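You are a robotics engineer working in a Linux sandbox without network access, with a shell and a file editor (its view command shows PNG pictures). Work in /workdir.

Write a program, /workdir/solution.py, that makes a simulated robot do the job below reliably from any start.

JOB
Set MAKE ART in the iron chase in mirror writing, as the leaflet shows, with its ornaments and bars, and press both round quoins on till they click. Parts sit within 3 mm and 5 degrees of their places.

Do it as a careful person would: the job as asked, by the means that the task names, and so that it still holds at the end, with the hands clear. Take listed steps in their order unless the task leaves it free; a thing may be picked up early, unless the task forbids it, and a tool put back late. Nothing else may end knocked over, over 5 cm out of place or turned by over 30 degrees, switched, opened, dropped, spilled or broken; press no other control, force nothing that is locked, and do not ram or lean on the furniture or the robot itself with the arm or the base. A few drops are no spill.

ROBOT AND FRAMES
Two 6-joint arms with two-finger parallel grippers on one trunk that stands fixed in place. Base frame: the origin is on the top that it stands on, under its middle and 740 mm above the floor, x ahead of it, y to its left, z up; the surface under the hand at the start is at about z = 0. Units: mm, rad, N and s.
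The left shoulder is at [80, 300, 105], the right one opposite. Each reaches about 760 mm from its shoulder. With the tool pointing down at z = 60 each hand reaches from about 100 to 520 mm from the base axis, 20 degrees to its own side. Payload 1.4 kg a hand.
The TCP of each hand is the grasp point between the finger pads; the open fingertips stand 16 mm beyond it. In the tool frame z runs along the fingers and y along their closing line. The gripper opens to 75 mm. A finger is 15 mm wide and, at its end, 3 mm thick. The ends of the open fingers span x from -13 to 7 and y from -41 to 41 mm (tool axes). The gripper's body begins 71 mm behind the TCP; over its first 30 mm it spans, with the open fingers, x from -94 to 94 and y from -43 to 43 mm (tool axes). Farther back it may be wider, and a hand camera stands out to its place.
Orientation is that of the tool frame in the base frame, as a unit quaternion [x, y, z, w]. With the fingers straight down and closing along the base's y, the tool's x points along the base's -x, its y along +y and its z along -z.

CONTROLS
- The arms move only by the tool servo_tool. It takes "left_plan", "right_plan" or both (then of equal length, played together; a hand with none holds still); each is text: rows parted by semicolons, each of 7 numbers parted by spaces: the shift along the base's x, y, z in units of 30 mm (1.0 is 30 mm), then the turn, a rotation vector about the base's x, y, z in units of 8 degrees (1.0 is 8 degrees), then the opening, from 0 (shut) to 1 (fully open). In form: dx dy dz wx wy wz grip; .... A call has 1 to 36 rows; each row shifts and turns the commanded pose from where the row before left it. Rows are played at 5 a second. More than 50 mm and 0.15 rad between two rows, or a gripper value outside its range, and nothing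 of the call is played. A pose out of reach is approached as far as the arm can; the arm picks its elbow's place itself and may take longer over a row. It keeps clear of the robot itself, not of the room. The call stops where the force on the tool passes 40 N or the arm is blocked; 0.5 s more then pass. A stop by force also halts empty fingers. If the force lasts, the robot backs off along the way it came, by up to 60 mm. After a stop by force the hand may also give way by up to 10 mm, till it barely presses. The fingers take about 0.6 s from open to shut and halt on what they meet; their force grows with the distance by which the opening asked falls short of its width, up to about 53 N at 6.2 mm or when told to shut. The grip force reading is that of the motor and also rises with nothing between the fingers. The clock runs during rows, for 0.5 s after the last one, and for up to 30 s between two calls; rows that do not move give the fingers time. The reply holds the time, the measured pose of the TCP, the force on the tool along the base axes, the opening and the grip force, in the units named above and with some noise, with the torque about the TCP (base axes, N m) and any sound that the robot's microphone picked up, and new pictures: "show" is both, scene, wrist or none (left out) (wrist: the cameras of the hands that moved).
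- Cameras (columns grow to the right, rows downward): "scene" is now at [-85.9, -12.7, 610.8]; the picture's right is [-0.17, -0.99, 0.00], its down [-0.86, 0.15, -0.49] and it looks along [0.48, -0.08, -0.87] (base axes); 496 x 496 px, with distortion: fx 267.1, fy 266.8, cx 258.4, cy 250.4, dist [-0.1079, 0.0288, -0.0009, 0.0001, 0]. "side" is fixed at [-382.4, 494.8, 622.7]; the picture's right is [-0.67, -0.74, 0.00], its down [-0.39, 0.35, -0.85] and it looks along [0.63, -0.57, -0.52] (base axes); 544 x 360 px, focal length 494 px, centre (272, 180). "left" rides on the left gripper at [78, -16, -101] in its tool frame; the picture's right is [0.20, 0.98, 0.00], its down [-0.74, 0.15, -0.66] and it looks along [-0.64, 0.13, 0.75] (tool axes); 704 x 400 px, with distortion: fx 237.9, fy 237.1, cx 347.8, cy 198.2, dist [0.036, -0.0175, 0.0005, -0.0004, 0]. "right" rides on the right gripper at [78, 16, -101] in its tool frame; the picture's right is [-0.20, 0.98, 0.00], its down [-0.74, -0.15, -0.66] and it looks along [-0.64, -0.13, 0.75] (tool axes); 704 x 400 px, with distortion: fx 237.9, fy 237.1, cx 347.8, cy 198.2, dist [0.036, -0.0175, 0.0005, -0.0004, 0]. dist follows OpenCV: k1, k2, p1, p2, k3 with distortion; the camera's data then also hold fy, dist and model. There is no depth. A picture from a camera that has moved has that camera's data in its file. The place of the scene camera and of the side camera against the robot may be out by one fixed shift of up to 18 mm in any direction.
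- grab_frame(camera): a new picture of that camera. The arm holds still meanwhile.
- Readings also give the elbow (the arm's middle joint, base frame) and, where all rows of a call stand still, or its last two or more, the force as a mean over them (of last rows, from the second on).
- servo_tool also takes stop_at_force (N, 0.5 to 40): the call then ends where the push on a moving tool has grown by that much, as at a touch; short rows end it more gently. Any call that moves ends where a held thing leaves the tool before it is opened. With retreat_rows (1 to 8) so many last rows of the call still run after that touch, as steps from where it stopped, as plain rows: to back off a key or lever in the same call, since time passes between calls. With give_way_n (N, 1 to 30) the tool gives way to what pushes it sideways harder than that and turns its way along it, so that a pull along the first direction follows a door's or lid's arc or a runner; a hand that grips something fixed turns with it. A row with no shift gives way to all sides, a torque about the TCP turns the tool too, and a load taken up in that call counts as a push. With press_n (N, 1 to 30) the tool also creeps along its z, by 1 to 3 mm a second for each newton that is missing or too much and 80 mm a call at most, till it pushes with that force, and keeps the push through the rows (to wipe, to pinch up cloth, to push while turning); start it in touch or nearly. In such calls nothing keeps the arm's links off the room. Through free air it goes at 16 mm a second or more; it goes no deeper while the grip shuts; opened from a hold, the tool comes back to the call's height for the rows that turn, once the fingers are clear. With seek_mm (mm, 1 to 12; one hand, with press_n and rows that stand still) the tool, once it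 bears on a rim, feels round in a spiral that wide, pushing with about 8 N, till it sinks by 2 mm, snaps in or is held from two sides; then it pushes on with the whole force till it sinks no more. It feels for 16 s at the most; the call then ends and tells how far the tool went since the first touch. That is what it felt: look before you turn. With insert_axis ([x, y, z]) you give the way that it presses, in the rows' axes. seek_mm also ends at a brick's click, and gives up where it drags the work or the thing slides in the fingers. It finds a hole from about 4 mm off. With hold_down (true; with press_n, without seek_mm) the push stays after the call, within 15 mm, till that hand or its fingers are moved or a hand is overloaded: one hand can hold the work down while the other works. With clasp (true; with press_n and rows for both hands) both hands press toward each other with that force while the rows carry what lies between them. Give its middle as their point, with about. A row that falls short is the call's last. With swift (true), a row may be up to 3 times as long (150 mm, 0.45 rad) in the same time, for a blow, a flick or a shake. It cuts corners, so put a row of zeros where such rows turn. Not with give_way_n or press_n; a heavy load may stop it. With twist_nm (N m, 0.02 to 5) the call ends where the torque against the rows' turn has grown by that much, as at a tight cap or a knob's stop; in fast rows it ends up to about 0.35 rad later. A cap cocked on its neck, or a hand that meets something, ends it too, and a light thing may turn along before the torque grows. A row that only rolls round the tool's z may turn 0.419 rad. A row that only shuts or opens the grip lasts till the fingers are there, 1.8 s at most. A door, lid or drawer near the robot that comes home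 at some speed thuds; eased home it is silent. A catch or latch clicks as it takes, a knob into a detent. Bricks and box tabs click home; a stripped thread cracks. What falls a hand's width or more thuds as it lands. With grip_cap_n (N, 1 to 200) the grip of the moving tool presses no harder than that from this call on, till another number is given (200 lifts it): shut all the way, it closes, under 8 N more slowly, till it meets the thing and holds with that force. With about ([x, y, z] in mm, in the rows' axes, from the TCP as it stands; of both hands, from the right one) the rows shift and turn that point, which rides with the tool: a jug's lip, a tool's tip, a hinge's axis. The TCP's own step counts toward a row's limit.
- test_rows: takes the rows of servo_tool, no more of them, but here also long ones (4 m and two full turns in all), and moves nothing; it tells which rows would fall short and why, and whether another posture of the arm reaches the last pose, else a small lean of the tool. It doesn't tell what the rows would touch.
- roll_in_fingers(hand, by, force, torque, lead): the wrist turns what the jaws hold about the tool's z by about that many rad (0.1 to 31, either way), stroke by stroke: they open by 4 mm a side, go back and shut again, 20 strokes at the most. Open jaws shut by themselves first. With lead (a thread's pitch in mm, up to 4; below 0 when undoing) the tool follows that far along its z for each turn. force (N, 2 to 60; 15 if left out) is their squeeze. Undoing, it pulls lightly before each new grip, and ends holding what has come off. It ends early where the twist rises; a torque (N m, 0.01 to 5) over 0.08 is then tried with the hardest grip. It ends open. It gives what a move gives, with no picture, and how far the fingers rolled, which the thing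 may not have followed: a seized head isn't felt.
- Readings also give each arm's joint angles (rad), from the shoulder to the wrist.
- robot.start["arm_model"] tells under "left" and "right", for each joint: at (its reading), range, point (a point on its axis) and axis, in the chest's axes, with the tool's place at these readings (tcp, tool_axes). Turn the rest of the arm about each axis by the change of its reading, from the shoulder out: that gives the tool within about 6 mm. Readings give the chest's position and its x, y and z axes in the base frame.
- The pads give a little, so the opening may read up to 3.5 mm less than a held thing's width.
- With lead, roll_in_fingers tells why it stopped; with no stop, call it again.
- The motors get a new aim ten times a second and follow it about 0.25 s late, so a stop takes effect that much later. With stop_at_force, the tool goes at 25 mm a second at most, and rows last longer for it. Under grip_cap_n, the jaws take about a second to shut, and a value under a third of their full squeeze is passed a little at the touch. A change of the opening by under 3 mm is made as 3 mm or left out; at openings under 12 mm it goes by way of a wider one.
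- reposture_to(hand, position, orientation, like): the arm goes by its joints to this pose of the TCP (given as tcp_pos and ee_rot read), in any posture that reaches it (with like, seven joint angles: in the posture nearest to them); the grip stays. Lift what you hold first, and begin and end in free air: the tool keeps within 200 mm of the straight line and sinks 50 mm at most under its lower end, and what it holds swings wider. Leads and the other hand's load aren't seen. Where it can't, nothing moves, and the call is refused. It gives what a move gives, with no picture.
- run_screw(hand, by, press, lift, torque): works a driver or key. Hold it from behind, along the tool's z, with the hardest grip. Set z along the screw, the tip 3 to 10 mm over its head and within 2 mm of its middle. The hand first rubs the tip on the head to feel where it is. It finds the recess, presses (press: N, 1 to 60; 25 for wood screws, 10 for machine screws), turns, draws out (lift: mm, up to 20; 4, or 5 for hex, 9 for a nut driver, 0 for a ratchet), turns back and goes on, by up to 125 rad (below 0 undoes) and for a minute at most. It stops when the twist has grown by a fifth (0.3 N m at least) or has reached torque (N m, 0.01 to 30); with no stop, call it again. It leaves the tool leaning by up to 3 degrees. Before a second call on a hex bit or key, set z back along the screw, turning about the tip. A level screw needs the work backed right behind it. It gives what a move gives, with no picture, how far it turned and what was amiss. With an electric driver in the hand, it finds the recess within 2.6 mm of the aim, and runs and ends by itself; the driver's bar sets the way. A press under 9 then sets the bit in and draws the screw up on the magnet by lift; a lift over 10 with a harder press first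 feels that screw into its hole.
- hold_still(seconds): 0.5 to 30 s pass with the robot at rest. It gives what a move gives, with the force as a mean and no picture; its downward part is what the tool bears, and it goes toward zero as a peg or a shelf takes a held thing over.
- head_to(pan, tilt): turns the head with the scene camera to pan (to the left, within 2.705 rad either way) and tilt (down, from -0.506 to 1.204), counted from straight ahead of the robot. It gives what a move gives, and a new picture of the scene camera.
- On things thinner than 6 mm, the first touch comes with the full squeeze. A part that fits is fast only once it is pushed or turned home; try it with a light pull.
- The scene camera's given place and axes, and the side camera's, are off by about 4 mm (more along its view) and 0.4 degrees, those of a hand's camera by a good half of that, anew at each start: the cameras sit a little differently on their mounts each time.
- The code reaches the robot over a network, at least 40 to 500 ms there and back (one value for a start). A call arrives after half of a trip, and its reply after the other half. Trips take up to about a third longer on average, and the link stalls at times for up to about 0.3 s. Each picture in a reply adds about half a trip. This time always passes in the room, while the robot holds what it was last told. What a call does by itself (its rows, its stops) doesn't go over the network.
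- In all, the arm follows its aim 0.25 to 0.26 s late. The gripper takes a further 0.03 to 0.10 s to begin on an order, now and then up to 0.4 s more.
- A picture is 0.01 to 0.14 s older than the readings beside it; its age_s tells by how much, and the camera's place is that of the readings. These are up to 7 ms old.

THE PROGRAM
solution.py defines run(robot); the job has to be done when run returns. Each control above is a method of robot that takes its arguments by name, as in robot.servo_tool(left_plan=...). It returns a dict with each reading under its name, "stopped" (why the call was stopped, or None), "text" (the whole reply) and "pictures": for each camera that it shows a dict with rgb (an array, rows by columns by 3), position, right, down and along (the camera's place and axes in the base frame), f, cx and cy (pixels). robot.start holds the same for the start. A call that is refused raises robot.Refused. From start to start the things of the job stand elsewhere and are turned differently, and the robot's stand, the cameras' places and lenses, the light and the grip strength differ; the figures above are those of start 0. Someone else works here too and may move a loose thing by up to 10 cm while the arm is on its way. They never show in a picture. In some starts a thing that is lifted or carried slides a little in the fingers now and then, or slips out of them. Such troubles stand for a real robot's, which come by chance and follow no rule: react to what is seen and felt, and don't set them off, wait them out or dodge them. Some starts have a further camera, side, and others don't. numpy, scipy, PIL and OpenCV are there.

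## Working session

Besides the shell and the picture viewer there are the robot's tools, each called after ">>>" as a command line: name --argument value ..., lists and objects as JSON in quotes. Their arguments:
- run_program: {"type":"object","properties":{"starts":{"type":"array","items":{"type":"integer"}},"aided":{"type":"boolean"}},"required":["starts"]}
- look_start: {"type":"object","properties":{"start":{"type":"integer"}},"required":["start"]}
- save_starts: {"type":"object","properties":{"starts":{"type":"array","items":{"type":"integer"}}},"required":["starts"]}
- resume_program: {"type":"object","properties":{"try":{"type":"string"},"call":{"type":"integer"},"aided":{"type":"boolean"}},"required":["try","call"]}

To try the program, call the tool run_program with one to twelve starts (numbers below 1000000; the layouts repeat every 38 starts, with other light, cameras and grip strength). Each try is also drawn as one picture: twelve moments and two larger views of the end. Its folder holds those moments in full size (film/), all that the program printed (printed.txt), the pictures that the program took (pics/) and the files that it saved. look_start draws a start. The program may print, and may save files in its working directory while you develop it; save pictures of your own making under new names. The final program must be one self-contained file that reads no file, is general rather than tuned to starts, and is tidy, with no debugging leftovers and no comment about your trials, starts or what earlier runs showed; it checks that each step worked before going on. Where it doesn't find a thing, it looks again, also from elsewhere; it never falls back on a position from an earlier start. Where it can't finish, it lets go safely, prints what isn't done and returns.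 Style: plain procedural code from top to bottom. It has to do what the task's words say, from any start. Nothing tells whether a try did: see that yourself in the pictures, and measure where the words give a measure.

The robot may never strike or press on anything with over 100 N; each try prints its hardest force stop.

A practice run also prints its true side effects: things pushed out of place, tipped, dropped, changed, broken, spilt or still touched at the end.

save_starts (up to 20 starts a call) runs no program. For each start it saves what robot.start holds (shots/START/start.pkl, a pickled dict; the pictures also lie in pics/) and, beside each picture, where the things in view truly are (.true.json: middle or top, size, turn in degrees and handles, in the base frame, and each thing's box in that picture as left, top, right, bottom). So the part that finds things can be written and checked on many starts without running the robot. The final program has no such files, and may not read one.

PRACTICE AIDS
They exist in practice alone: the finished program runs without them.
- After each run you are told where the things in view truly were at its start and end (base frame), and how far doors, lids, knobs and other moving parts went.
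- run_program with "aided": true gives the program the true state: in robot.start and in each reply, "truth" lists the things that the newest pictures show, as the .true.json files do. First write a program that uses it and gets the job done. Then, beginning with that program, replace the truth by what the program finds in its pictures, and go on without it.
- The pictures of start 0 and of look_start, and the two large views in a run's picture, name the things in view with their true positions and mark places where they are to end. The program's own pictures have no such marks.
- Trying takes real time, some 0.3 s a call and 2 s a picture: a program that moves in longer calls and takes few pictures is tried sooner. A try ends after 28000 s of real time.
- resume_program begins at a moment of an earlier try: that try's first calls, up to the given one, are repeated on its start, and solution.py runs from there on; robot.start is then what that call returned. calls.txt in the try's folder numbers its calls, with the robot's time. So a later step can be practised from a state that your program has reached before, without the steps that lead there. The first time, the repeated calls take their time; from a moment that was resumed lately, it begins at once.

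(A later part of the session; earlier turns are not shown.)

```bash
cd /workdir && cat src/60_look.py src/87_quoin.py
```

```text
# ---------------------------------------------------------------- looking, and learning the arms' errors from it
# job.belief holds the offsets of both arms' joints, the error of the scene camera's pose, and x, y and turn of
# the chase; job.doubt is its covariance. Each look at the chase improves both.

SCENE, CHASE = slice(12, 18), slice(18, 21)
FIRST_DOUBT = np.r_[[.04, .015, .015, .04, .04, .04] * 2, [8, 8, 8, .006, .006, .006], [15, 15, .08]]
SLOP = spread_of(.6, .6, .6, .004, .004, .003)


def camera_pose(view, belief):
    if view.arm is None:
        return frame(rot(belief[SCENE][3:]) @ view.told[:3, :3], view.told[:3, 3] + belief[SCENE][:3])
    return fk(view.arm.hand, view.joints + belief[view.arm.slots]) @ view.arm.mount


def look(job, arm):
    reply = send(job, arm, [], still=1, show='wrist')
    view = view_of(reply['pictures'][arm.hand])
    view.arm, view.joints = arm, arm.q + arm.play
    view.pose = camera_pose(view, job.belief)
    mask_gripper(view, arm.mount, arm.opening + (0 if arm.load is None else 2))
    trace('look', job, arm, view, reply)  #D
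    return view


def scene_view(job, reply):
    view = view_of(reply['pictures']['scene'])
    view.arm, view.told = None, view.pose
    view.pose = camera_pose(view, job.belief)
    trace('look', job, None, view, reply)  #D
    return view


def find_mount(job, arm):
    """Measures where the hand's camera sits, from the fingers in its picture."""
    for opening in (75, 55, 65):
        set_opening(job, arm, opening)
        view = view_of(job.robot.grab_frame(camera=arm.hand)['pictures'][arm.hand])
        edges = finger_edges(arm.opening)
        fit = fit_edges(view, inv(arm.mount), spread_of(2.5, 2, 2.5, .002, .002, .002), lambda pose: edges)
        if fit.share > .7:
            arm.mount = inv(fit.pose)
            return
    raise GiveUp('the %s camera does not show its fingers' % arm.hand)


def belief_slopes(job, view, pose_for):
    """How the pose of a thing, as this camera sees it, changes with the belief."""
    seen = inv(camera_pose(view, job.belief)) @ pose_for(job.belief)
    steps = np.diag(FIRST_DOUBT * 1e-3)
    return np.stack([twist_between(seen, inv(camera_pose(view, job.belief + s)) @ pose_for(job.belief + s)) / s.sum()
                     for s in steps], 1)


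def covers_for(job, view, pose, without=None):
    """The parts that may hide a thing at that pose, as boxes in its frame."""
    covers = []
    for part in job.parts:
        if part is not without and (not part.held or view.arm is not None and part is view.arm.load):
            at = view.pose @ inv(view.arm.mount) @ part.in_hand if part.held else pose_of(job, part)
            if np.linalg.norm(at[:2, 3] - pose[:2, 3]) < 200:
                into, low, high = part_box(part.kind, inv(pose) @ at)
                covers.append((into, low - (.3, .3, 0), high + (.3, .3, 1.5)))
    return covers


def see_chase(job, view):
    """Measures the chase in a picture and learns from it. Tells whether it was there."""
    slopes = belief_slopes(job, view, lambda belief: flat(*belief[CHASE]))
    doubt = slopes @ job.doubt @ slopes.T + SLOP
    guess = flat(*job.belief[CHASE])
    fit = fit_thing(view, 'chase', guess, doubt, covers_for(job, view, job.chase))
    trace('fit', job, view, 'chase', fit, doubt)  #D
    if fit.share < (.55 if view.arm is None else .7) or fit.count < 35:
        return False
    gain = job.doubt @ slopes.T @ np.linalg.inv(doubt)
    job.belief = job.belief + gain @ fit.twist
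    job.doubt = job.doubt - gain @ (doubt - fit.doubt) @ gain.T
    seen = inv(view.pose) @ fit.pose
    view.pose = camera_pose(view, job.belief)
    job.chase = view.pose @ seen
    return True


def chase_may_have_moved(job, by):
    job.doubt[CHASE, CHASE] += spread_of(by, by, by / 120)


def keep_chase(job, view):
    """Measures the chase in a picture that has to show it."""
    if not see_chase(job, view):
        chase_may_have_moved(job, 6.)
        if not see_chase(job, view):
            job.chase_lost = True
            raise Setback('lost sight of the chase')


def reads_right(view, kind, pose):
    """Whether a block's face shows its own glyph the right way up, and no other glyph or turn fits it better."""
    if kind not in GLYPHS:
        return True
    half = SIZE[kind][0] / 2 - 1
    grid = np.stack(np.meshgrid(np.arange(-half, half + .1), np.arange(-20., 21), 22., indexing='ij'), -1)[:, :, 0]
    relief, seen = colour_at(view, apply(pose, grid), 'relief', 'seen')
    shown = seen > .99
    if shown.mean() < .55:
        return True
    likeness = {}
    for other in GLYPHS:
        for quarters in range(4):
            glyph = sample(SOFT_GLYPHS[other], ((grid @ rot([0, 0, quarters * np.pi / 2]))[..., :2] + 30) * 5)
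            likeness[other, quarters] = -np.corrcoef(glyph[shown], relief[shown])[0, 1] if glyph[shown].any() else 0
    trace('say', None, 'reads', kind, likeness[kind, 0], max(likeness.values()))  #D
    return likeness[kind, 0] > max(.55, max(likeness.values()) - .02)


def wrong_end(view, kind, pose):
    """Whether the top or underside that the view shows of a block or quoin looks like the opposite one.
    A block has its glyph on top, and a quoin has its bore below."""
    eye, (x, y, z) = apply(inv(pose), view.pose[:3, 3]), SIZE[kind]
    from_above, steps = eye[2] > 0, np.linspace(-.35, .35, 12)
    face = np.stack(np.meshgrid(x * steps, y * steps, z * from_above), -1)[:, :, 0]
    wood, seen = colour_at(view, apply(pose, face), 'block', 'seen')
    if kind in LENGTHWISE or seen.mean() < .6 or abs(eye[2] - z / 2) - z / 2 < .25 * np.linalg.norm(eye):
        return False
    if kind in GLYPHS:
        trace('say', None, 'wood', wood.sum() / seen.sum())  #D
        return (wood.sum() < .75 * seen.sum()) != from_above
    rings = np.array([circle(0, 0, z * from_above, radius, 16)[:, :3] for radius in (BORE / 2, BORE + 3)])
    inner, outer = np.log(sample(view.rgb, pixels(view, apply(inv(view.pose) @ pose, rings)))[..., 1] + 10)
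    trace('say', None, 'bore', np.median(np.abs(inner - outer)))  #D
    return (np.median(np.abs(inner - outer)) > .2) == from_above


def in_chase(job, point):
    return (np.abs(apply(inv(job.chase), point)[:2]) < INNER).all()


def level_at(job, arm, point):
    """How high the chase's floor or the table lies at a point, as this arm reckons. Its reckoning of the table is
    known from the blocks that it has picked."""
    if in_chase(job, point):
        return job.chase[2, 3] + FLOOR
    known = np.array(arm.levels).reshape(-1, 3)
    weights = 1 / (1.5 + (np.linalg.norm(known[:, :2] - point[:2], axis=1) / 80) ** 2)
    return weights @ known[:, 2] / (weights.sum() + .1)


def see_loose(job, view, part, within):
    """Measures a part that lies loose. Tells how well it fits the picture, from 0 if it wasn't there to 1."""
    guess = at_rest(part.kind, part.pose, level_at(job, view.arm, part.pose[:3, 3]))
    slopes, to_part = belief_slopes(job, view, lambda belief: guess), np.kron(np.eye(2), guess[:3, :3].T)
    covers, fit = covers_for(job, view, guess, part) + chase_boxes(inv(guess) @ job.chase), None
    for upward in (3.5,) if part.kind in GLYPHS else (1.5, 5.):
        if fit is None or fit.share < .8:
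            doubt = to_part @ spread_of(within, within, upward, .006, .006, within / 30) @ to_part.T
            other = fit_thing(view, part.kind, guess, slopes @ job.doubt @ slopes.T + doubt, covers,
                              plain=toppled(part))
            trace('fit', job, view, part.kind, other, doubt)  #D
            fit = other if fit is None or other.share > fit.share + .1 else fit
    if fit.share < .55 or fit.count < 20:
        return 0
    if part.kind in GLYPHS and not toppled(part):
        if not reads_right(view, part.kind, fit.pose):
            return 0
    elif not part.flipped and wrong_end(view, part.kind, fit.pose):
        if abs(guess[2, 2]) > .7:
            return 0
        part.flipped = True
        fit.pose = frame(rot([0, 0, np.pi]) @ fit.pose[:3, :3], apply(fit.pose, (0, 0, SIZE[part.kind][2])))
    part.pose = fit.pose
    return fit.share


def lies_beside(view, kind, pose, covers):
    """How far a bar truly lies to the side of a pose whose edge was fitted to the wrong side of it, or else 0."""
    eye, (length, width, top) = apply(inv(pose), view.pose[:3, 3]), SIZE[kind]
    for side in (-width, width):
        strip = line((-.4 * length, side, top), (.4 * length, side, top), 3)[:, :3]
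        floor = eye + (strip - eye) * eye[2] / (eye[2] - top)
        colour, seen = colour_at(view, apply(pose, strip)[None], kind, 'seen')
        shown = (seen[0] > .99) & ~hidden(eye, floor, covers + [part_box(kind, np.eye(4))])
        if shown.sum() > 7 and colour[0, shown].mean() > .6:
            return side
    return 0


def see_seated(job, view, part, within):
    """Measures a part that lies in the chase, which was measured in the same picture. Tells whether it was there,
    or gives None if too little of it could show."""
    guess = job.chase @ part.seat
    covers = covers_for(job, view, guess, part) + chase_boxes(inv(part.seat))[:4]
    upward = 1.5 if part.kind == 'quoin' else .25
    doubt = spread_of(within, within, upward, .003, .003, 1.2 * within / max(SIZE[part.kind]))
    fit = fit_thing(view, part.kind, guess, doubt, covers)
    trace('fit', job, view, part.kind, fit, doubt)  #D
    if fit.share < .5 or fit.count < 15:
        return None if fit.expected < 30 else False
    if not reads_right(view, part.kind, fit.pose):
        return False
    aside = part.kind in LENGTHWISE and lies_beside(view, part.kind, fit.pose, covers_for(job, view, fit.pose, part))
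    if aside: trace('say', job, 'BESIDE', part.kind, aside)  #D
    part.seat = levelled(inv(job.chase) @ fit.pose @ shift(0, aside, 0), FLOOR)
    return not aside


def see_held(job, view, part):
    """Measures how a part sits between the fingers."""
    hand = view.pose @ inv(view.arm.mount)
    to_part = np.kron(np.eye(2), part.in_hand[:3, :3].T)
    for doubt in (spread_of(1.5, .4, 1.5, .01, .03, .01), spread_of(5, .4, 5, .01, .15, .01)):
        fit = fit_thing(view, part.kind, hand @ part.in_hand, to_part @ doubt @ to_part.T, held=True,
                        plain=toppled(part))
        trace('fit', job, view, part.kind, fit, doubt)  #D
        if fit.share > .55 and fit.count >= 15:
            part.in_hand = inv(hand) @ fit.pose
            return True
    return False


def look_pose(job, arm, point, height=130., turn=0., ahead=.36):
    """A pose from which the hand's camera sees a point well, or None. turn is counted from straight outward;
    ahead is the angle from the way of the fingers at which the camera has the point."""
    outward = np.arctan2(*(point[:2] - BASE[arm.hand][:2])[::-1])
    options = sorted((2.5 * abs(angle - ahead) + 2 * abs(lean) + abs(other) + abs(up) / 60, angle, lean, other, up)
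                     for angle in (ahead, .18, .55) for lean in (0, .2, .4, .6, -.25, -.5) for up in (0, 50, -35, 100)
                     for other in (0, -.5, .5, -1, 1, -1.5, 1.5))
    poses = []
    for _, angle, lean, other, up in options:
        pose = tool((0, 0, max(height + up, 60)), 0, lean)
        eye = apply(pose, MOUNT[arm.hand][1])
        back = eye[0] + eye[2] * np.tan(lean + angle)
        poses.append(flat(*point[:2], outward + turn + other) @ shift(-back, 0, 0) @ pose)
    balls, boxes = hand_balls(arm.hand, 75), obstacles(job, arm, point) + job.tins
    for pose, fits in zip(poses, reachable(job, arm, poses, .06) & (wrist_room(job, arm.hand, poses) > 20)):
        if fits and clearance([pose], balls, boxes) > 15 and clearance([pose], balls, job.furniture) > 26:
            return pose
    return None


def look_at(job, arm, point, **how):
    """Takes the hand to where it sees a point, and looks. Gives None if it can't get there."""
    rise(job, arm)
    pose = look_pose(job, arm, point, **how)
    return look(job, arm) if pose is not None and travel(job, arm, pose) else None


# ---------------------------------------------------------------- locking the form

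# Where a quoin is aimed, try by try: toward its bar and along it.
AIMS = ((0, 0), (0, 0), (-.9, 0), (.9, 0), (0, 1.3), (0, -1.3), (0, 0), (-1.6, 0), (1.4, 0), (-1, 1.8), (-1, -1.8),
        (0, 0))
ENTRY = PIN_TOP - FLOOR   # how high over its seat a quoin meets the pin


def line_up(job, arm, over):
    """Holds a quoin so that a turn of the shoulder alone takes it to a pose in the chase."""
    settle(job, arm, above(arm, aim_at(job, arm, over), 9), 3., 3.)
    for _ in range(4):
        slacken(job, arm)
        goal = aim_at(job, arm, over)
        for turns in range(4):
            here = true_joints(job, arm)
            if turns == 3 or np.abs(fine_joints(arm.hand, here, goal) - here)[WRIST[:2]].max() < .003:
                break
            creep(job, arm, goal, WRIST, ease_off=False)
        if turns == 0:
            break
    return goal


def sight_error(job, arm, spot):
    """How far off the camera sees the held quoin, along the chase's axes. It judges the quoin's direction better than
    its distance, so the quoin is rested lightly on a spot of the wall, where its true height is known."""
    part = arm.load
    goal = job.chase @ spot @ inv(part.in_hand)
    room = room_on_way_down(raised(goal, 3), balls_of(arm), obstacles(job, arm, goal[:3, 3]))
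    if room < 2 or strain(job, arm, [goal])[0] == np.inf or not can_work_at(job, arm, goal):
        return np.zeros(3)
    go_over(job, arm, goal)
    goal = line_up(job, arm, spot)
    creep(job, arm, raised(goal, -7), SHOULDER)
    aim_at(job, arm, spot)
    hand = inv(job.chase) @ tool_pose(job, arm)
    height = apply(hand @ part.in_hand, circle(0, 0, 0, 8, 16)[:, :3])[:, 2].min() - WALL_TOP
    ray = hand[:3, :3] @ (arm.mount - part.in_hand)[:3, 3]
    trace('say', job, 'gauge', height, (hand @ part.in_hand - spot)[:3, 3], ray * height / ray[2])  #D
    return ray / ray[2] * np.clip(height, -3.5, 2)


def press_held(job, arm, seat):
    """Presses the held quoin down harder and harder while it is seen to be on its pin.
    Tells whether it is, and where it lies from its seat along the chase's axes."""
    for force, height in ((8, ENTRY - 2), (26, ENTRY - 4.5), (33, ENTRY - 4.5)):
        off = held_off(job, arm, seat)
        trace('say', job, 'quoin', force, off)  #D
        if not job.clicked and (off[2] > height or np.linalg.norm(off[:2]) > 4):
            return False, off
        if not job.clicked:
            bear(job, arm, arm.load.in_hand[:3, 3], (0, 0, -force))
        if job.clicked:
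            break
    return True, off


def set_quoin(job, arm, seat):
    """Lowers a quoin, now here and now there, till it goes onto its pin, and presses it on."""
    part, job.clicked, drift = arm.load, False, np.zeros(2)
    bar, to_bar = ('side bar', np.eye(2)) if seat[0, 3] < -50 else ('long bar', np.eye(2)[::-1])
    seems = shift(*sight_error(job, arm, shift(*(-20 * to_bar[0]), WALL_TOP - FLOOR) @ seat)) @ seat
    go_over(job, arm, job.chase @ seat @ inv(part.in_hand))
    for aim in AIMS @ to_bar:
        trace('say', job, 'peck', aim, drift)  #D
        goal = line_up(job, arm, shift(*(aim - drift), ENTRY) @ seems)
        creep(job, arm, raised(goal, -3), SHOULDER)
        if held_off(job, arm, seems)[2] < ENTRY + 2:   # else it rests on the bar, which a harder push would roll over
            creep(job, arm, raised(goal, -ENTRY - 3), SHOULDER)
        on_pin, off = press_held(job, arm, seems)
        if on_pin:
            let_go(job, arm, part.width + 10)
            part.seat, part.done = seat, job.clicked
            return
        if np.linalg.norm(off[:2] - aim) < 3.5:
            drift = np.clip(drift + .5 * (off[:2] - aim), -2, 2)
        creep(job, arm, raised(goal, 10), SHOULDER)
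    beside = max((other for other in job.parts if other.kind == bar and other.done), key=lambda other: other.place)
    beside.done, beside.pushes = False, [LENGTHWISE[bar]]
    arm.troubles.append(ik(arm.hand, goal))
    raise Setback('the quoin does not go onto its pin')


def press_quoin(job, part):
    """Presses with the shut fingers on top of a quoin that hasn't clicked yet."""
    measure(job, part)
    if np.linalg.norm(offset_of(part)[0]) > 4:
        unseat(job, part)
    job.clicked, part.seat = False, seat_of(part.place)
    top = apply(job.chase @ part.seat, (0, 0, SIZE['quoin'][2]))
    ways = [(3 * lean ** 2 + .1 * (arm.hand != job.hand) + strain(job, arm, [pose])[0], arm, pose)
            for arm in job.arms.values() for lean in (0, .2, .4, -.2) for yaw in np.arange(12) * np.pi / 6
            for pose in [tool(top, yaw, lean) @ shift(-2, 0, -16)]]
    for _, arm, pose in sorted(ways, key=lambda way: way[0])[:20]:
        rise(job, use(job, arm.hand))
        arm.asked = 0.
        if can_work_at(job, arm, pose, 45):
            break
    over = inv(job.chase) @ pose
    arm.troubles.append(ik(arm.hand, pose))
    go_over(job, arm, pose, 20)
    keep_chase(job, look(job, arm))
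    settle(job, arm, above(arm, job.chase @ over, 12), 1.5)
    creep(job, arm, job.chase @ raised(over, -4))
    for force in (33, 45):
        if not job.clicked:
            bear(job, arm, (2, 0, 16), (0, 0, -force))
    rise(job, arm)
    part.done = job.clicked
    if not part.done:
        raise Setback('the quoin does not click')
```

```bash
cd /workdir && cut -c1-200 runs/052_start3014/trace.txt | sed -n '/DROP long bar/,/found no way/p' | head -120; cat dev/sheet.py dev/lib.py
```

```text
[344 555s] DROP long bar 4 [83.98 59.26  0.  ]
[345 557s]   send right [ 385.18 -214.36   55.58] lag [ 1.  9. -8.  4.  3. 11.] F [-1.55, -1.0, -0.52] open 28.1 0.0
[345 557s] SETBACK the long bar was let go
[346 558s]   send right [ 385.18 -214.36   55.58] lag [ 1.  9. -8.  4.  3. 11.] F [-1.41, -0.85, -0.47] open 74.9 0.1
[346 558s]  travel right 1.58 [8, 8, 28, 28] 0
[347 566s]   send right [ 358.91 -150.2   109.53] lag [-6.  2. -1. -1.  1. -8.] F [-4.24, -0.71, -2.26] open 74.9 0.1
[348 566s]   send right [ 358.91 -150.3   109.49] lag [-6.  2. -2. -1.  1. -8.] F [-3.25, -0.58, -1.57] open 74.9 0.1
[348 566s]  look #66 right
[348 566s]  fit chase share 0.93 202 d [-1.13 -0.26 -0.04 -0.48  1.05  0.41] sd [0.29 0.13 0.28 3.59 3.37 1.96] at [ 332.06 -125.17   -0.04] -93.55
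[348 566s]  travel right 4.49 [8, 8, 28, 28] 0
[349 570s]   send right [ 345.09 -191.58  110.6 ] lag [-0.  8. -5. -3.  5. 12.] F [-0.84, -0.58, -0.54] open 74.9 0.0
[350 571s]   send right [ 345.09 -191.48  110.6 ] lag [-1.  8. -5. -3.  5. 11.] F [-2.33, -0.67, -0.46] open 74.9 0.1
[350 571s]  look #67 right
[350 571s]  fit chase share 0.92 219 d [ 0.49  0.32  0.56 -1.    1.72  0.65] sd [0.13 0.13 0.22 2.85 2.95 2.04] at [ 332.73 -126.09    0.56] -93.5
[350 571s]  travel right 4.25 [8, 8, 28, 28] 0
[351 575s]   send right [ 382.19 -215.6   109.5 ] lag [  2. -11.   8.  -5.  -3.  10.] F [0.89, 0.32, -0.21] open 74.9 0.0
[352 576s]   send right [ 382.19 -215.6   109.5 ] lag [  2. -11.   8.  -5.  -3.   9.] F [1.58, 0.73, -0.42] open 74.9 0.0
[352 576s]  look #68 right
[352 576s]  fit chase share 0.93 295 d [ 0.93  1.3  -0.7   0.92  0.26  1.78] sd [0.14 0.12 0.2  3.29 2.06 1.59] at [ 333.68 -126.83   -0.7 ] -93.42
[352 576s] TRUE [([388.0, -218.0, 35.0], -63.0, 0, [28.0, 42.0])]
[352 576s] FALLEN long bar [ 383.29 -211.05   36.01] 2726 0.48554868 2.1
[352 576s]  travel right 3.81 [8, 8, 28, 28] 0
[352 576s] ROUGH [ 384.01 -212.37   46.01] 118.55
[353 578s]   send right [ 382.05 -215.61  109.8 ] lag [  0. -11.   8.  -6.  -0.  11.] F [0.94, 0.24, -0.21] open 39.8 0.0
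[353 578s]  travel right 4.46 [8, 8, 28, 28] 0
[354 580s]   send right [ 382.59 -211.98   90.82] lag [ 3. -7.  4. -4. -7.  5.] F [2.11, 0.73, -0.04] open 39.8 0.0
[354 580s]  settle 0 1.46 19.82 False
[355 582s]   send right [ 381.88 -212.45   71.46] lag [ -7. -13.  14. -14.  -6.   4.] F [2.99, 2.0, 1.26] open 39.8 0.0
[355 582s]  settle 1 1.25 0.48 True
[355 582s]  settle 0 1.25 25.48 True
[356 585s]   send right [ 381.27 -213.41   44.7 ] lag [ -4.  16.   2.  -6.  -8. -10.] F [-1.46, -0.09, 0.72] open 39.8 0.1
[356 585s]  settle 1 3.05 -1.3 True
[357 586s]   send right [ 384.11 -212.72   43.94] lag [-4. 12.  3. -8. -5. -9.] F [-0.21, 0.62, 1.03] open 39.8 0.1
[357 586s]  settle 2 0.4 -2.06 True
[358 588s]   send right [ 383.77 -213.88   43.77] lag [-5. 14.  1. -9.  0. -9.] F [-0.93, -0.26, 0.8] open 12.9 58.1
[359 590s]   send right [ 383.97 -213.59   75.2 ] lag [-4. 11. -7.  5. -1. -5.] F [-3.17, -1.21, -1.19] open 12.9 58.0
[359 590s]  travel right 0.98 [8, 8, 28, 28] 0
[360 595s]   send right [ 428.44 -279.02   53.97] lag [-9. 11. -9.  4.  3. -5.] F [-4.86, 0.04, -1.32] open 12.9 58.1
[361 596s]   send right [ 428.54 -279.02   53.97] lag [-8. 10. -8.  4.  3. -5.] F [-4.1, -0.3, -1.4] open 12.9 57.5
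[361 596s]  look #69 right
[361 596s]  fit long bar share 0.66 69 d [-0.07 -0.27  1.99  6.06  8.26 -5.09] sd [ 0.19  0.18  0.99  9.11 18.36  4.04] at [ 429.91 -278.51   36.16] 29.84
[361 596s]  fit quoin share 0.9 60 d [ 0.96  0.15 -1.46  0.04 -0.89  0.09] sd [  0.52   0.14   0.66   5.83   5.46 133.37] at [ 415.73 -389.59   -1.29] 124.66
[361 596s] bore 0.0160141
[361 596s]  settle 0 1.5 24.23 False
[362 598s]   send right [ 426.51 -281.04   29.6 ] lag [ -4. -14.   9. -10.  -6.   6.] F [5.63, 1.21, 0.21] open 12.9 57.6
[362 598s]  settle 1 1.73 -0.14 True
[363 600s]   send right [ 426.62 -280.72   16.62] lag [-4. 27. -1. -9.  5.  6.] F [-0.99, 0.93, 3.19] open 12.9 57.3
[364 602s]   send right [ 427.32 -281.11   15.72] lag [ -4.  20.   6. -12.   8.   6.] F [-1.64, 0.45, 2.36] open 30.0 0.1
[365 604s]   send right [ 426.81 -280.42   53.9 ] lag [ -4.  15. -12.   7.   3.   8.] F [-5.11, -0.08, -1.58] open 30.0 0.1
[365 604s] SETBACK the long bar was laid aside and has to be read anew
[366 606s]   send right [ 427.73 -280.59   56.97] lag [ -4. -19.  -3.   0.   5.   7.] F [-0.82, -0.23, -2.21] open 30.0 0.1
[367 608s]   send right [ 428.33 -280.21   59.83] lag [-4. -8. -7.  5.  2.  6.] F [1.53, 0.34, -0.7] open 74.9 0.0
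[367 608s]  travel right 1.31 [8, 8, 28, 28] 0
[368 610s]   send right [ 420.01 -280.05  130.86] lag [-7.  6.  1. -0. -1. -4.] F [-4.32, 0.34, -2.26] open 74.9 0.1
[369 611s]   send right [ 420.12 -280.14  130.86] lag [-7.  5.  2. -1. -1. -5.] F [-4.05, 0.21, -1.88] open 74.9 0.0
[369 611s]  look #70 right
[369 611s]  fit tree share 0.96 131 d [ 2.46 -1.41 -3.95 -0.08  0.17 12.36] sd [ 1.04  0.78  1.35  5.84  5.66 12.32] at [476.35 -94.54  -3.19] 90.71
[369 611s] reads tree 0.96 0.96
[369 611s]  fit long bar share 0.99 181 d [-1.64  0.49  0.07 -1.03  0.83  0.59] sd [0.19 0.2  0.84 5.65 5.83 2.54] at [ 427.16 -280.14    0.01] 29.89
[369 611s]  fit quoin share 0.91 61 d [ 1.44  0.26 -0.82 -0.    0.    0.1 ] sd [  0.84   0.25   1.27   6.01   5.94 133.37] at [ 414.85 -389.24   -0.64] 119.9
[369 611s] bore 0.020386457
[369 611s] STATE 4 long bar
[370 611s] TEXT test_rows ['every row is in reach']
[370 611s]  travel right 2.08 [8, 8, 28, 28] 0
[370 611s]  travel right 0.87 [8, 8, 28, 28] 0
[370 611s] PLAN long bar right 0.0 14 34 0.0 None
[371 617s]   send right [ 420.62 -280.64  130.95] lag [-5.  5.  2.  1. -1. -6.] F [-1.92, 0.33, -0.71] open 33.9 0.0
[372 617s] TEXT test_rows ['every row is in reach']
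[372 617s]  travel right 2.19 [8, 8, 28, 28] 0
[373 617s] TEXT test_rows ['every row is in reach']
[374 620s]   send right [ 271.12 -267.98   53.57] lag [  6. -12.  15. -13.  -1.  -8.] F [3.27, -0.74, 1.1] open 33.9 0.1
[375 621s]   send right [ 271.12 -267.98   53.57] lag [  5. -11.  14. -12.  -1.  -8.] F [2.88, -0.66, 0.56] open 33.9 0.0
[375 621s]  look #71 right
[375 621s]  fit long bar share 0.8 146 d [-0.21 -1.27 -0.48 -0.24  1.2   0.91] sd [0.16 0.11 0.66 5.52 5.66 1.98] at [ 272.32 -268.93   -0.02] 0.06
[375 621s]  fit long bar share 0.8 147 d [-0.22 -1.21 -0.12 -0.48  0.69  1.12] sd [0.17 0.14 1.15 5.76 5.8  1.93] at [ 272.32 -268.87    0.34] 0.07
[375 621s]  fit quoin share 0.89 56 d [-0.09  0.02 -1.01  0.9  -0.14 -0.22] sd [  0.88   0.16   0.75   5.8    5.4  133.35] at [ 192.79 -416.     -0.57] 87.66
[375 621s] bore 0.020023584
[375 621s]  settle 0 0.92 14.09 False
[376 621s] TEXT test_rows ['every row is in reach']
[377 623s]   send right [ 269.28 -268.9    39.99] lag [ -6. -10.  13. -13.   7.   6.] F [2.22, 1.64, 0.5] open 33.9 0.1
[377 623s]  settle 1 0.53 0.54 True
[377 623s]  settle 0 0.53 20.54 True
[378 623s] TEXT test_rows ['every row is in reach']
[379 625s]   send right [ 268.01 -269.18   18.57] lag [-7. 14.  3. -7.  8.  8.] F [0.01, 0.83, 1.55] open 33.9 0.0
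[379 625s]  settle 1 2.95 -0.91 True
[380 625s] TEXT test_rows ['every row is in reach']
[381 627s]   send right [ 269.5  -268.68   16.67] lag [ -7.   5.   4. -11.   6.   7.] F [-1.55, 0.31, 0.21] open 33.9 0.1
[381 627s]  settle 2 1.47 -2.81 True
[382 628s]   send right [ 269.9  -268.63   16.57] lag [ -7.   3.   5. -11.   6.   8.] F [-0.32, 0.62, 0.37] open 12.9 58.2
[383 628s] TEXT test_rows ['every row is in reach']
[384 631s]   send right [ 269.38 -268.99   55.72] lag [ -5.   7. -11.   5.   6.   4.] F [-3.29, -0.04, -1.45] open 12.9 57.9
[385 632s]   send right [ 269.38 -268.99   55.72] lag [ -5.   7. -11.   5.   6.   4.] F [-2.81, -0.02, -0.94] open 12.9 58.2
[385 632s]  look #72 right
[385 632s]  fit long bar share 0.67 69 d [ 0.06  0.03  0.39  0.88  3.01 -1.87] sd [ 0.22  0.16  0.88  9.04 14.9   3.32] at [ 272.18 -268.97   39.4 ] 0.14
[386 632s] TEXT test_rows ['every row is in reach']
[386 632s]  travel right 0.45 [8, 8, 28, 28] 0
[387 632s] TEXT test_rows ['every row is in reach']
[388 636s]   send right [ 338.15 -142.22   54.47] lag [  6.  15. -16.  10.  -5.   6.] F [-2.48, -2.25, -1.01] open 12.9 57.9
[389 637s]   send right [ 338.23 -142.17   54.47] lag [  6.  13. -14.   9.  -5.   6.] F [-2.19, -1.96, -0.58] open 12.9 58.5
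[389 637s]  look #73 right
[389 637s]  fit chase share 0.99 178 d [-0.33  0.21  0.62  2.84 -0.66  1.83] sd [0.2  0.13 0.14 3.54 2.22 1.39] at [ 332.91 -125.87    0.62] -93.36
[389 637s]  fit long bar share 0.75 77 d [ 0.03  0.04 -0.1  -0.05  0.41 -3.  ] sd [ 0.26  0.13  0.73  9.05 11.22  2.65] at [ 338.28 -139.24   38.05] 86.31
[389 637s]  settle 0 2.0 7.43 False
[390 638s]   send right [ 335.91 -141.74   46.89] lag [  4. -10.   8.  -9.  -3.   4.] F [4.49, 2.67, 0.39] open 12.9 57.7
[390 638s]  settle 1 1.46 -0.09 True
[391 639s]   send right [ 335.91 -141.74   46.89] lag [  4. -10.   8.  -9.  -3.   4.] F [3.03, 1.5, 0.1] open 12.9 57.8
[391 639s]  look #74 right
[391 639s]  fit chase share 0.98 171 d [ 0.05  0.53  0.    3.01 -0.46  0.47] sd [0.54 0.13 0.13 3.39 2.08 1.38] at [ 333.13 -126.24    0.  ] -93.43
[391 639s]  fit long bar share 0.72 73 d [ 0.11 -0.02 -0.17 -0.73 -2.22 -0.66] sd [ 0.27  0.13  0.73  9.07 11.23  2.61] at [ 336.73 -138.16   30.44] 86.78
[391 639s]  settle 0 1.51 0.32 True
[392 641s]   send right [ 336.79 -141.14   46.94] lag [ 3. -9.  7. -7. -5. -5.] F [1.94, 1.16, -0.21] open 12.9 57.8
[392 641s]  settle 1 0.38 0.38 True
[392 641s]  settle 0 0.38 24.38 True
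[393 643s]   send right [ 336.98 -140.78   21.79] lag [ 3. 10.  3. -6. -5. -5.] F [-1.12, -0.86, 0.6] open 12.9 57.7
[393 643s]  settle 1 0.97 -0.8 True
[394 644s]   send right [ 336.98 -140.86   21.3 ] lag [ 2. 11.  0. -3. -3. -5.] F [-1.15, -1.68, 1.08] open 12.9 57.7
[394 644s]  look #75 right
[394 644s]  fit chase share 0.97 144 d [-0.09  0.35 -0.31  2.89  0.75 -0.52] sd [0.13 0.19 0.11 3.66 1.86 1.38] at [ 333.02 -126.09   -0.31] -93.5
[394 644s]  fit long bar share 0.8 82 d [-0.29  0.04  0.49  0.99  1.12 -0.4 ] sd [0.16 0.13 0.65 7.45 9.41 2.26] at [ 337.16 -138.11    5.23] 86.55
[394 644s] held off long bar [ 0.71 -0.88  0.53]
import sys,glob,os,cv2,numpy as np
run=sys.argv[1]; F=sorted([f for f in glob.glob(f'/workdir/runs/{run}/pics/*.png')],key=lambda f:int(os.path.basename(f).split('_')[0]))
a,b,st=map(int,sys.argv[2:5]); crop=list(map(int,sys.argv[5].split(','))) if len(sys.argv)>5 else None
s=float(sys.argv[6]) if len(sys.argv)>6 else .5; cols=int(sys.argv[7]) if len(sys.argv)>7 else 4
G=[f for f in F if a<=int(os.path.basename(f).split('_')[0])<=b and 'scene' not in f and 'side' not in f][::st]
ims=[]
for f in G:
    im=cv2.imread(f)
    if crop: im=im[crop[1]:crop[3],crop[0]:crop[2]]
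    im=cv2.resize(im,None,fx=s,fy=s,interpolation=cv2.INTER_CUBIC if s>1 else cv2.INTER_AREA)
    ims.append(cv2.putText(im,os.path.basename(f)[:-4],(3,14),0,.5,(0,0,255),1))
while len(ims)%cols: ims.append(ims[0]*0)
cv2.imwrite('/workdir/v/a.png',np.vstack([np.hstack(ims[i:i+cols]) for i in range(0,len(ims),cols)])); print(len(G))
import pickle,time,glob,sys,json,os
exec(''.join(open(f).read() for f in sorted(glob.glob('/workdir/src/*.py'))))
np.set_printoptions(suppress=True,linewidth=220,precision=2)
def trace(*a): pass
def pic(run,k): return sorted([f for f in glob.glob(f'/workdir/runs/{run}/pics/*.png') if not os.path.basename(f).startswith('000_')],key=lambda f:int(os.path.basename(f).split('_')[0]))[k-1-int(open(f'/workdir/runs/{run}/npics.txt').read())]
def load_view(run,rec):
    f=pic(run,rec['call'])
    rgb=cv2.imread(f)[:,:,::-1].astype(np.float32)
    return Record(pose=rec['cam'],K=rec['K'],dist=rec['dist'],rgb=rgb,free=np.ones(rgb.shape[:2],np.uint8))
def draw(view,items,s=2):
    im=cv2.resize(view.rgb[:,:,::-1].astype(np.uint8),None,fx=s,fy=s,interpolation=cv2.INTER_CUBIC)
    for kind,pose in items:
        T=inv(view.pose)@pose;E=edges_of(kind,inv(T)[:3,3])
        for p in pixels(view,apply(T,E[:,:3])): cv2.circle(im,tuple(np.rint((p+.5)*s-.5).astype(int).tolist()),1,(0,255,0),-1)
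    return im
def show(run,calls,s=2,out='/workdir/v/a.png',cols=1,crop=None):
    V=pickle.load(open(f'/workdir/runs/{run}/views.pkl','rb'));ims=[]
    for c in calls:
        R=[r for r in V if r['call']==c]
        if R: im=draw(load_view(run,R[-1]),[(r['kind'],r['pose']) for r in R],s)
        else: im=cv2.resize(cv2.imread(pic(run,c)),None,fx=s,fy=s,interpolation=cv2.INTER_CUBIC)
        if crop: im=im[int(crop[1]*s):int(crop[3]*s),int(crop[0]*s):int(crop[2]*s)]
        ims.append(cv2.putText(np.ascontiguousarray(im),str(c),(5,22),0,.7,(0,0,255),2))
    H=max(i.shape[0] for i in ims);W=max(i.shape[1] for i in ims)
    ims=[cv2.copyMakeBorder(i,0,H-i.shape[0],0,W-i.shape[1],0) for i in ims]
    while len(ims)%cols: ims.append(ims[0]*0)
    cv2.imwrite(out,np.vstack([np.hstack(ims[i:i+cols]) for i in range(0,len(ims),cols)]))
```

```bash
cd /workdir && grep -v -E "send|travel|TEXT|settle" runs/052_start3014/trace.txt | cut -c1-170 | sed -n '/DROP A 6/,/found no way/p' | head -130
```

```text
[511 852s] DROP A 6 [25.82 60.81 -0.  ]
[512 854s] SETBACK the A was let go
[515 861s]  look #95 right
[515 861s]  fit chase share 0.83 180 d [-0.73  0.53  0.23 -0.12 -0.32 -0.18] sd [0.18 0.11 0.21 3.6  3.   1.51] at [ 333.05 -125.42    0.23] -93.34
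[517 866s]  look #96 right
[517 866s]  fit chase share 0.91 171 d [ 0.08  0.28  0.29  0.22 -0.41  0.27] sd [0.14 0.19 0.21 3.13 3.31 2.06] at [ 333.05 -125.9     0.29] -93.31
[519 871s]  look #97 right
[519 871s]  fit chase share 0.94 290 d [ 0.98  1.4  -0.57  0.11 -1.68  1.61] sd [0.1  0.12 0.2  3.09 2.14 1.19] at [ 334.21 -126.87   -0.57] -93.23
[519 871s] TRUE [([394.0, -161.0, 40.0], -116.0, 0, [28.0, 52.0]), ([385.0, -165.0, 17.0], -94.0, 0, [5.0, 28.0])]
[519 871s] FALLEN A [ 379.91 -161.12   38.82] 1154 0.3968873 2.06
[519 871s] ROUGH [ 379.45 -159.69   46.82] -72.12
[528 895s]  look #98 right
[528 895s]  fit A share 0.22 26 d [ -1.6   -0.01  -0.58  -0.01 -25.94   0.17] sd [ 0.92  0.39  1.1   9.68 19.63  9.54] at [ 307.08 -280.07   33.19] -0.36
[528 895s]  fit A share 0.37 34 d [ 6.4   0.01  4.66 -0.35 -9.44  0.3 ] sd [ 0.63  0.39  0.88  9.73 30.56  9.44] at [ 315.14 -280.09   38.35] -0.35
[528 895s]  fit long bar share 0.97 124 d [-0.01  2.35 -0.11 -2.48 -0.27 -1.76] sd [4.05 0.53 0.95 5.77 5.98 4.28] at [ 312.58 -139.23    4.34] 92.0
[532 903s] SETBACK the A was laid aside and has to be read anew
[536 910s]  look #99 right
[536 910s]  fit long bar share 0.99 96 d [ -6.33   2.52  -0.51  -0.78   0.44 -22.1 ] sd [1.32 0.58 1.35 5.99 6.02 4.42] at [ 311.93 -144.99    3.94] 92.06
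[536 910s] OVERHANG long bar -3 0.97
[536 910s]  fit long bar share 0.97 178 d [ 0.55  0.14 -0.7  -2.24  0.95  2.18] sd [0.84 0.64 1.26 5.91 5.8  4.55] at [ 427.29 -280.32   -0.66] 30.17
[536 910s]  fit A share 0.54 60 d [-5.42  1.04  0.96  0.84  0.05  5.93] sd [ 0.45  0.35  1.38  5.66  6.   11.87] at [ 285.64 -196.13   26.69] -99.3
[536 910s] lie A (3.141592653589793, 0, 0) 0.5137335 0
[536 910s]  fit A share 0.52 53 d [ -4.45  -1.7    1.62   0.18 173.24   0.23] sd [ 0.52  2.35  0.81  5.98 23.05  5.92] at [ 279.35 -201.02   23.75] -6.88
[536 910s] lie A (1.5707963267948966, 0, 0) 0.5576994 0
[536 910s]  fit A share 0.54 52 d [  0.81  -7.8    1.99 -56.7    0.46   0.76] sd [ 1.9   0.46  0.7  14.35  5.98  6.  ] at [ 276.33 -197.67   20.64] -93.28
[536 910s] lie A (0, 1.5707963267948966, 0) 0.56220704 0
[536 910s]  fit A share 0.59 79 d [ 1.65 -1.7  -1.79  0.15  0.12 23.75] sd [0.14 1.64 2.72 6.05 5.57 8.7 ] at [ 326.88 -288.13   25.35] -164.32
[536 910s] wood 0.73169625
[536 910s] lie A (3.141592653589793, 0, 0) 0.58293074 0
[536 910s]  fit A share 1.0 135 d [ 0.2  -0.38 -1.31  0.06 27.05  0.99] sd [0.58 1.27 0.11 4.47 7.46 5.41] at [ 320.94 -271.17   21.01] -0.07
[536 910s] lie A (1.5707963267948966, 0, 0) 0.9983655 1.0
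[536 910s]  fit A share 0.74 100 d [  0.65  -0.45  -1.41 -24.19  -0.11  -0.08] sd [2.5  0.85 0.12 7.32 4.99 6.05] at [ 325.17 -271.19   16.72] -90.13
[536 910s] lie A (0, 1.5707963267948966, 0) 0.9990132 0.74
[536 910s] STATE 6 A
[537 910s] PLAN A right 2.54 34 54 10.69 [ 249.63 -309.37]
[540 920s]  look #100 right
[540 920s]  fit A share 1.0 109 d [-0.42  0.13 -0.69 -4.06  1.09  0.08] sd [0.2  0.92 0.09 4.04 5.5  6.15] at [ 320.53 -270.47   21.52] -0.05
[540 920s] OVERHANG long bar -12 0.87
[540 920s]  fit long bar share 0.99 147 d [ 0.34  1.03  1.58 -0.5  -0.6   0.29] sd [1.05 0.22 1.08 5.35 6.09 2.2 ] at [ 425.99 -279.76    1.6 ] 29.82
[546 930s]  look #101 right
[546 930s]  fit A share 1.0 35 d [ 0.07 -0.02  0.06  0.4  -0.28 -0.64] sd [ 0.24  0.86  0.59 27.71  8.13  9.25] at [ 320.69 -271.44   60.97] 0.47
[550 936s]  look #102 right
[550 936s]  fit A share 0.94 33 d [ 0.1  -0.16 -0.02 -0.02 -2.16 -1.23] sd [ 0.29  0.86  0.58 27.72  7.98  9.51] at [ 249.23 -308.83   35.94] 30.14
[557 945s] SETBACK the A was turned over and has to be read anew
[564 953s]  look #103 right
[564 953s]  fit long bar share 0.98 126 d [-4.78  2.24 -0.9  -1.65  0.67 -5.36] sd [1.39 0.88 1.28 5.95 6.01 5.86] at [ 312.91 -143.06    3.54] 91.76
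[564 953s]  fit quoin share 0.91 59 d [ 1.73 -0.05 -0.87  0.1  -0.06 -0.  ] sd [  0.71   0.2    1.19   5.98   5.85 133.36] at [ 193.77 -415.81   -0.38] 101.6
[564 953s] bore 0.045761824
[564 953s]  fit quoin share 0.99 70 d [-0.83  0.33 -0.45  0.04 -0.18  0.03] sd [  1.69   0.43   1.32   6.01   5.96 133.36] at [ 414.18 -388.7    -0.2 ] -20.68
[564 953s] bore 0.013725042
[564 953s]  fit A share 0.99 133 d [ -0.72  -0.68   0.81   0.23  -0.99 -20.07] sd [0.26 0.25 0.92 5.5  5.49 7.47] at [ 249.87 -316.05   22.91] 2.41
[564 953s] wood 1.0
[564 953s] lie A (3.141592653589793, 0, 0) 0.87368417 0.99
[564 953s]  fit A share 0.37 50 d [ -1.36   0.44  -0.87  -0.32 151.74  -0.  ] sd [ 0.74  1.97  0.63  5.84 24.95  5.86] at [ 256.05 -309.21   21.95] -64.04
[564 953s] lie A (1.5707963267948966, 0, 0) 0.8254523 0
[564 953s]  fit A share 0.43 58 d [  1.75  -3.85   7.17 -10.34   0.08   0.49] sd [ 2.62  0.61  0.51 14.76  5.67  5.98] at [ 249.11 -310.76   15.75] -150.53
[564 953s] lie A (0, 1.5707963267948966, 0) 0.82631576 0
[564 953s] STATE 6 A
[566 953s] PLAN A right 2.53 34 54 10.56 [ 280.   -320.47]
[571 963s]  look #104 right
[571 963s]  fit A share 0.86 93 d [-0.65 -1.18  0.25 -1.47  1.11  0.91] sd [0.11 0.43 0.21 4.77 5.33 6.82] at [ 251.03 -316.75   23.47] -75.81
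[571 963s] wood 1.0
[587 978s]  look #105 right
[587 978s]  fit A share 0.68 39 d [-0.02  0.56 -1.25 14.58  1.04  0.28] sd [ 0.25  0.81  0.25 11.31  8.15  9.23] at [ 250.31 -315.77   60.63] -53.96
[591 984s]  look #106 right
[591 984s]  fit A share 0.98 57 d [  0.11  -0.13   0.35 -21.02   2.42  -2.18] sd [0.24 0.64 0.11 4.78 6.71 9.21] at [ 280.88 -321.05   56.78] 179.83
[591 984s]  fit long bar share 0.96 175 d [-3.18  0.79  0.73  0.86  0.76 -2.19] sd [0.53 0.14 0.72 5.41 5.13 1.9 ] at [ 427.11 -279.54    0.77] 29.86
[591 984s]  fit quoin share 0.93 63 d [-0.03 -0.12 -1.51 -0.16  1.79 -0.2 ] sd [  0.76   0.19   0.94   5.9    5.65 133.36] at [ 415.68 -388.89   -1.26] -29.34
[591 984s] bore 0.0088124275
[598 992s] SETBACK the A was turned over and has to be read anew
[605 1001s]  look #107 right
[605 1001s]  fit tree share 0.89 121 d [ 0.81 -2.04 -1.3   0.32 -0.32 28.33] sd [ 1.59  2.2   1.85  5.98  5.85 16.07] at [475.52 -97.95  -0.55] 91.62
[605 1001s] reads tree 0.94 0.94
[605 1001s]  fit long bar share 0.95 91 d [-4.54  2.34 -0.35 -1.03  0.41 -4.76] sd [1.45 0.76 1.33 5.98 6.01 5.12] at [ 312.7  -145.72    4.1 ] 91.91
[605 1001s]  fit quoin share 0.89 58 d [ 1.56 -0.15 -0.91  0.05 -0.49  0.01] sd [  0.67   0.2    1.14   5.99   5.86 133.36] at [ 194.17 -416.76   -0.41] 93.57
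[605 1001s] bore 0.040528774
[605 1001s]  fit quoin share 1.0 70 d [-1.24 -0.17 -0.51 -0.08 -0.07 -0.03] sd [  1.53   0.38   1.34   6.     5.96 133.36] at [ 414.9  -390.11   -0.26] -22.3
[605 1001s] bore 0.0049467087
[605 1001s]  fit A share 0.57 63 d [ 4.48  0.46 -0.06  0.31  0.15 74.7 ] sd [ 0.69  0.63  1.55  5.89  5.98 12.36] at [ 285.66 -197.32   27.71] 38.21
[605 1001s] wood 0.2332967
[605 1001s] lie A (3.141592653589793, 0, 0) 0.532905 0
[605 1001s]  fit A share 0.49 48 d [ -5.19  -1.68   1.36   0.32 -33.39   1.02] sd [ 0.73  2.13  1.04  5.97 17.85  5.84] at [ 276.56 -203.64   23.77] -3.76
[605 1001s] lie A (1.5707963267948966, 0, 0) 0.5288446 0
[605 1001s]  fit A share 0.52 47 d [   2.86   -2.89   -0.24 -140.48    0.07    0.22] sd [ 2.11  1.1   1.13 12.5   6.02  5.98] at [ 281.29 -198.58   18.59] -92.53
[605 1001s] lie A (0, 1.5707963267948966, 0) 0.56828743 0
[605 1001s]  fit A share 0.6 81 d [-1.68 -0.42 -1.23 -0.32 -0.84 49.85] sd [0.14 1.04 2.15 6.02 5.54 8.15] at [ 285.53 -316.22   24.88] -46.0
[605 1001s] wood 0.74399143
[605 1001s] lie A (3.141592653589793, 0, 0) 0.5687397 0
[605 1001s]  fit A share 1.0 135 d [ 1.24 -0.74  1.69  1.8  20.74 -0.54] sd [0.48 1.21 0.11 4.39 7.01 5.12] at [ 280.79 -320.29   20.71] 179.58
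[605 1001s] lie A (1.5707963267948966, 0, 0) 0.9895148 1.0
[605 1001s]  fit A share 0.81 109 d [-4.17  0.5  -2.11  6.3   0.35 -0.44] sd [1.91 0.67 0.14 7.34 5.09 6.01] at [ 285.91 -299.45   21.63] -90.49
[605 1001s] lie A (0, 1.5707963267948966, 0) 0.9858347 0.81
[605 1001s] STATE 6 A
[607 1001s] PLAN A right 2.1 34 54 9.55 [ 285.25 -319.09]
[612 1012s]  look #108 right
[612 1012s]  fit A share 0.84 92 d [-0.31 -1.76  0.36  0.32 -0.04 -0.38] sd [ 0.22  0.6   0.33  5.3  11.47  4.74] at [ 281.1  -319.93   19.7 ] 179.58
[612 1012s] wood 0.21957058
[612 1012s]  fit quoin share 0.92 65 d [ 0.23 -0.06 -0.74  0.07  0.19 -0.03] sd [  1.55   0.29   1.12   5.88   5.74 133.36] at [ 416.18 -387.97   -0.49] -50.05
[612 1012s] bore 0.006173849
[622 1023s]  look #109 right
[622 1023s]  fit A share 0.88 56 d [-0.01 -0.05  0.34 11.16  1.26  1.82] sd [0.19 0.53 0.35 7.19 7.93 8.52] at [ 282.97 -320.22   59.98] 179.47
[625 1027s]  look #110 right
[625 1027s]  fit A share 0.86 55 d [-0.04  0.23  0.14  1.56  0.75  1.53] sd [0.19 0.55 0.36 7.63 7.95 8.54] at [ 285.33 -318.46   55.72] -150.09
[625 1027s]  fit long bar share 0.98 179 d [-1.35 -0.02  0.07 -3.1  -0.85  9.05] sd [0.5  0.58 0.7  5.75 5.23 4.88] at [ 428.94 -279.71    0.1 ] 30.09
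[625 1027s]  fit quoin share 0.94 67 d [-0.11  0.02 -0.99 -0.25 -0.11 -0.01] sd [  1.4    0.25   1.09   5.95   5.84 133.36] at [ 194.04 -415.72   -0.49] 70.53
[625 1027s] bore 0.015700579
[632 1035s] STATE 6 A
[638 1037s] PLAN A right 1.54 34 54 7.53 [ 280.   -310.73]
[645 1044s]  look #111 right
[645 1044s]  fit A share 0.94 102 d [-0.23 -0.26 -0.33  0.97  7.48  0.61] sd [ 0.29  0.2   0.4   5.64 15.42  4.41] at [ 283.78 -319.29   21.19] -149.66
[645 1044s] wood 0.32758248
[645 1044s]  fit A share 0.34 61 d [  -0.17   -2.42   -5.59    0.35   -0.01 -117.68] sd [0.15 1.23 0.56 5.72 6.   6.9 ] at [ 273.91 -302.77   -5.11] 15.76
[645 1044s]  fit A share 0.38 70 d [  -0.58   -2.6    -6.16   -0.05   -0.3  -117.3 ] sd [0.14 1.11 0.54 5.81 5.89 6.9 ] at [ 272.68 -297.84   -5.67] -164.22
[653 1054s]  look #112 right
[653 1054s]  fit A share 0.98 41 d [ -0.07   2.21  -0.44 -14.13  -0.91  -2.58] sd [ 0.23  0.51  0.56 27.43  9.13  7.24] at [ 282.55 -320.16   62.18] -149.22
[657 1060s]  look #113 right
[657 1060s]  fit A share 0.98 40 d [-0.09  0.07  1.   -5.17 -1.36 -3.54] sd [ 0.23  0.51  0.58 27.48  9.15  7.31] at [ 279.64 -310.71   37.45] 179.77
[657 1060s]  fit long bar share 0.97 177 d [-3.45  1.08  0.77 -0.11 -0.11 -2.16] sd [0.5  0.16 0.71 5.06 5.18 1.85] at [ 426.81 -279.12    0.8 ] 29.98
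[657 1060s]  fit quoin share 0.93 64 d [-0.21 -0.06 -1.43 -0.27  1.47 -0.3 ] sd [  0.77   0.17   0.84   5.89   5.68 133.36] at [ 415.42 -388.67   -1.18] -32.47
[657 1060s] bore 0.0077614784
[657 1060s]  fit A share 0.0 0 d [0. 0. 0. 0. 0. 0.] sd [  4.03   4.04   3.5    6.05   6.19 133.36] at [ 276.29 -300.47    0.48] 0.0
[657 1060s]  fit A share 0.0 0 d [0. 0. 0. 0. 0. 0.] sd [  4.03   4.04   3.5    6.05   6.19 133.36] at [ 276.29 -300.47    0.48] 180.0
[664 1068s] SETBACK the A was turned over and has to be read anew
[669 1076s]  look #114 right
[669 1076s]  fit A share 0.98 169 d [-0.32 -0.83 -1.05  0.44 -0.92 -3.08] sd [0.36 0.17 0.95 5.86 5.48 7.91] at [ 280.05 -307.48   -0.58] -0.18
[669 1076s] reads A 0.97 0.97
[669 1076s]  fit long bar share 0.96 92 d [-4.37  2.48 -0.32 -1.05  0.39 -7.99] sd [1.42 0.76 1.34 5.99 6.01 5.23] at [ 312.27 -145.67    4.13] 92.09
[669 1076s] OVERHANG long bar -4 0.97
[669 1076s]  fit long bar share 0.97 172 d [ 1.33  0.42 -0.3  -2.1   0.21  7.8 ] sd [1.04 0.67 1.35 5.94 5.98 4.79] at [ 427.93 -280.08   -0.25] 30.35
[669 1076s]  fit quoin share 0.85 56 d [ 1.42 -0.1  -0.92 -0.03 -0.62 -0.  ] sd [  0.69   0.2    1.12   5.98   5.83 133.36] at [ 194.6  -416.63   -0.43] 94.45
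```

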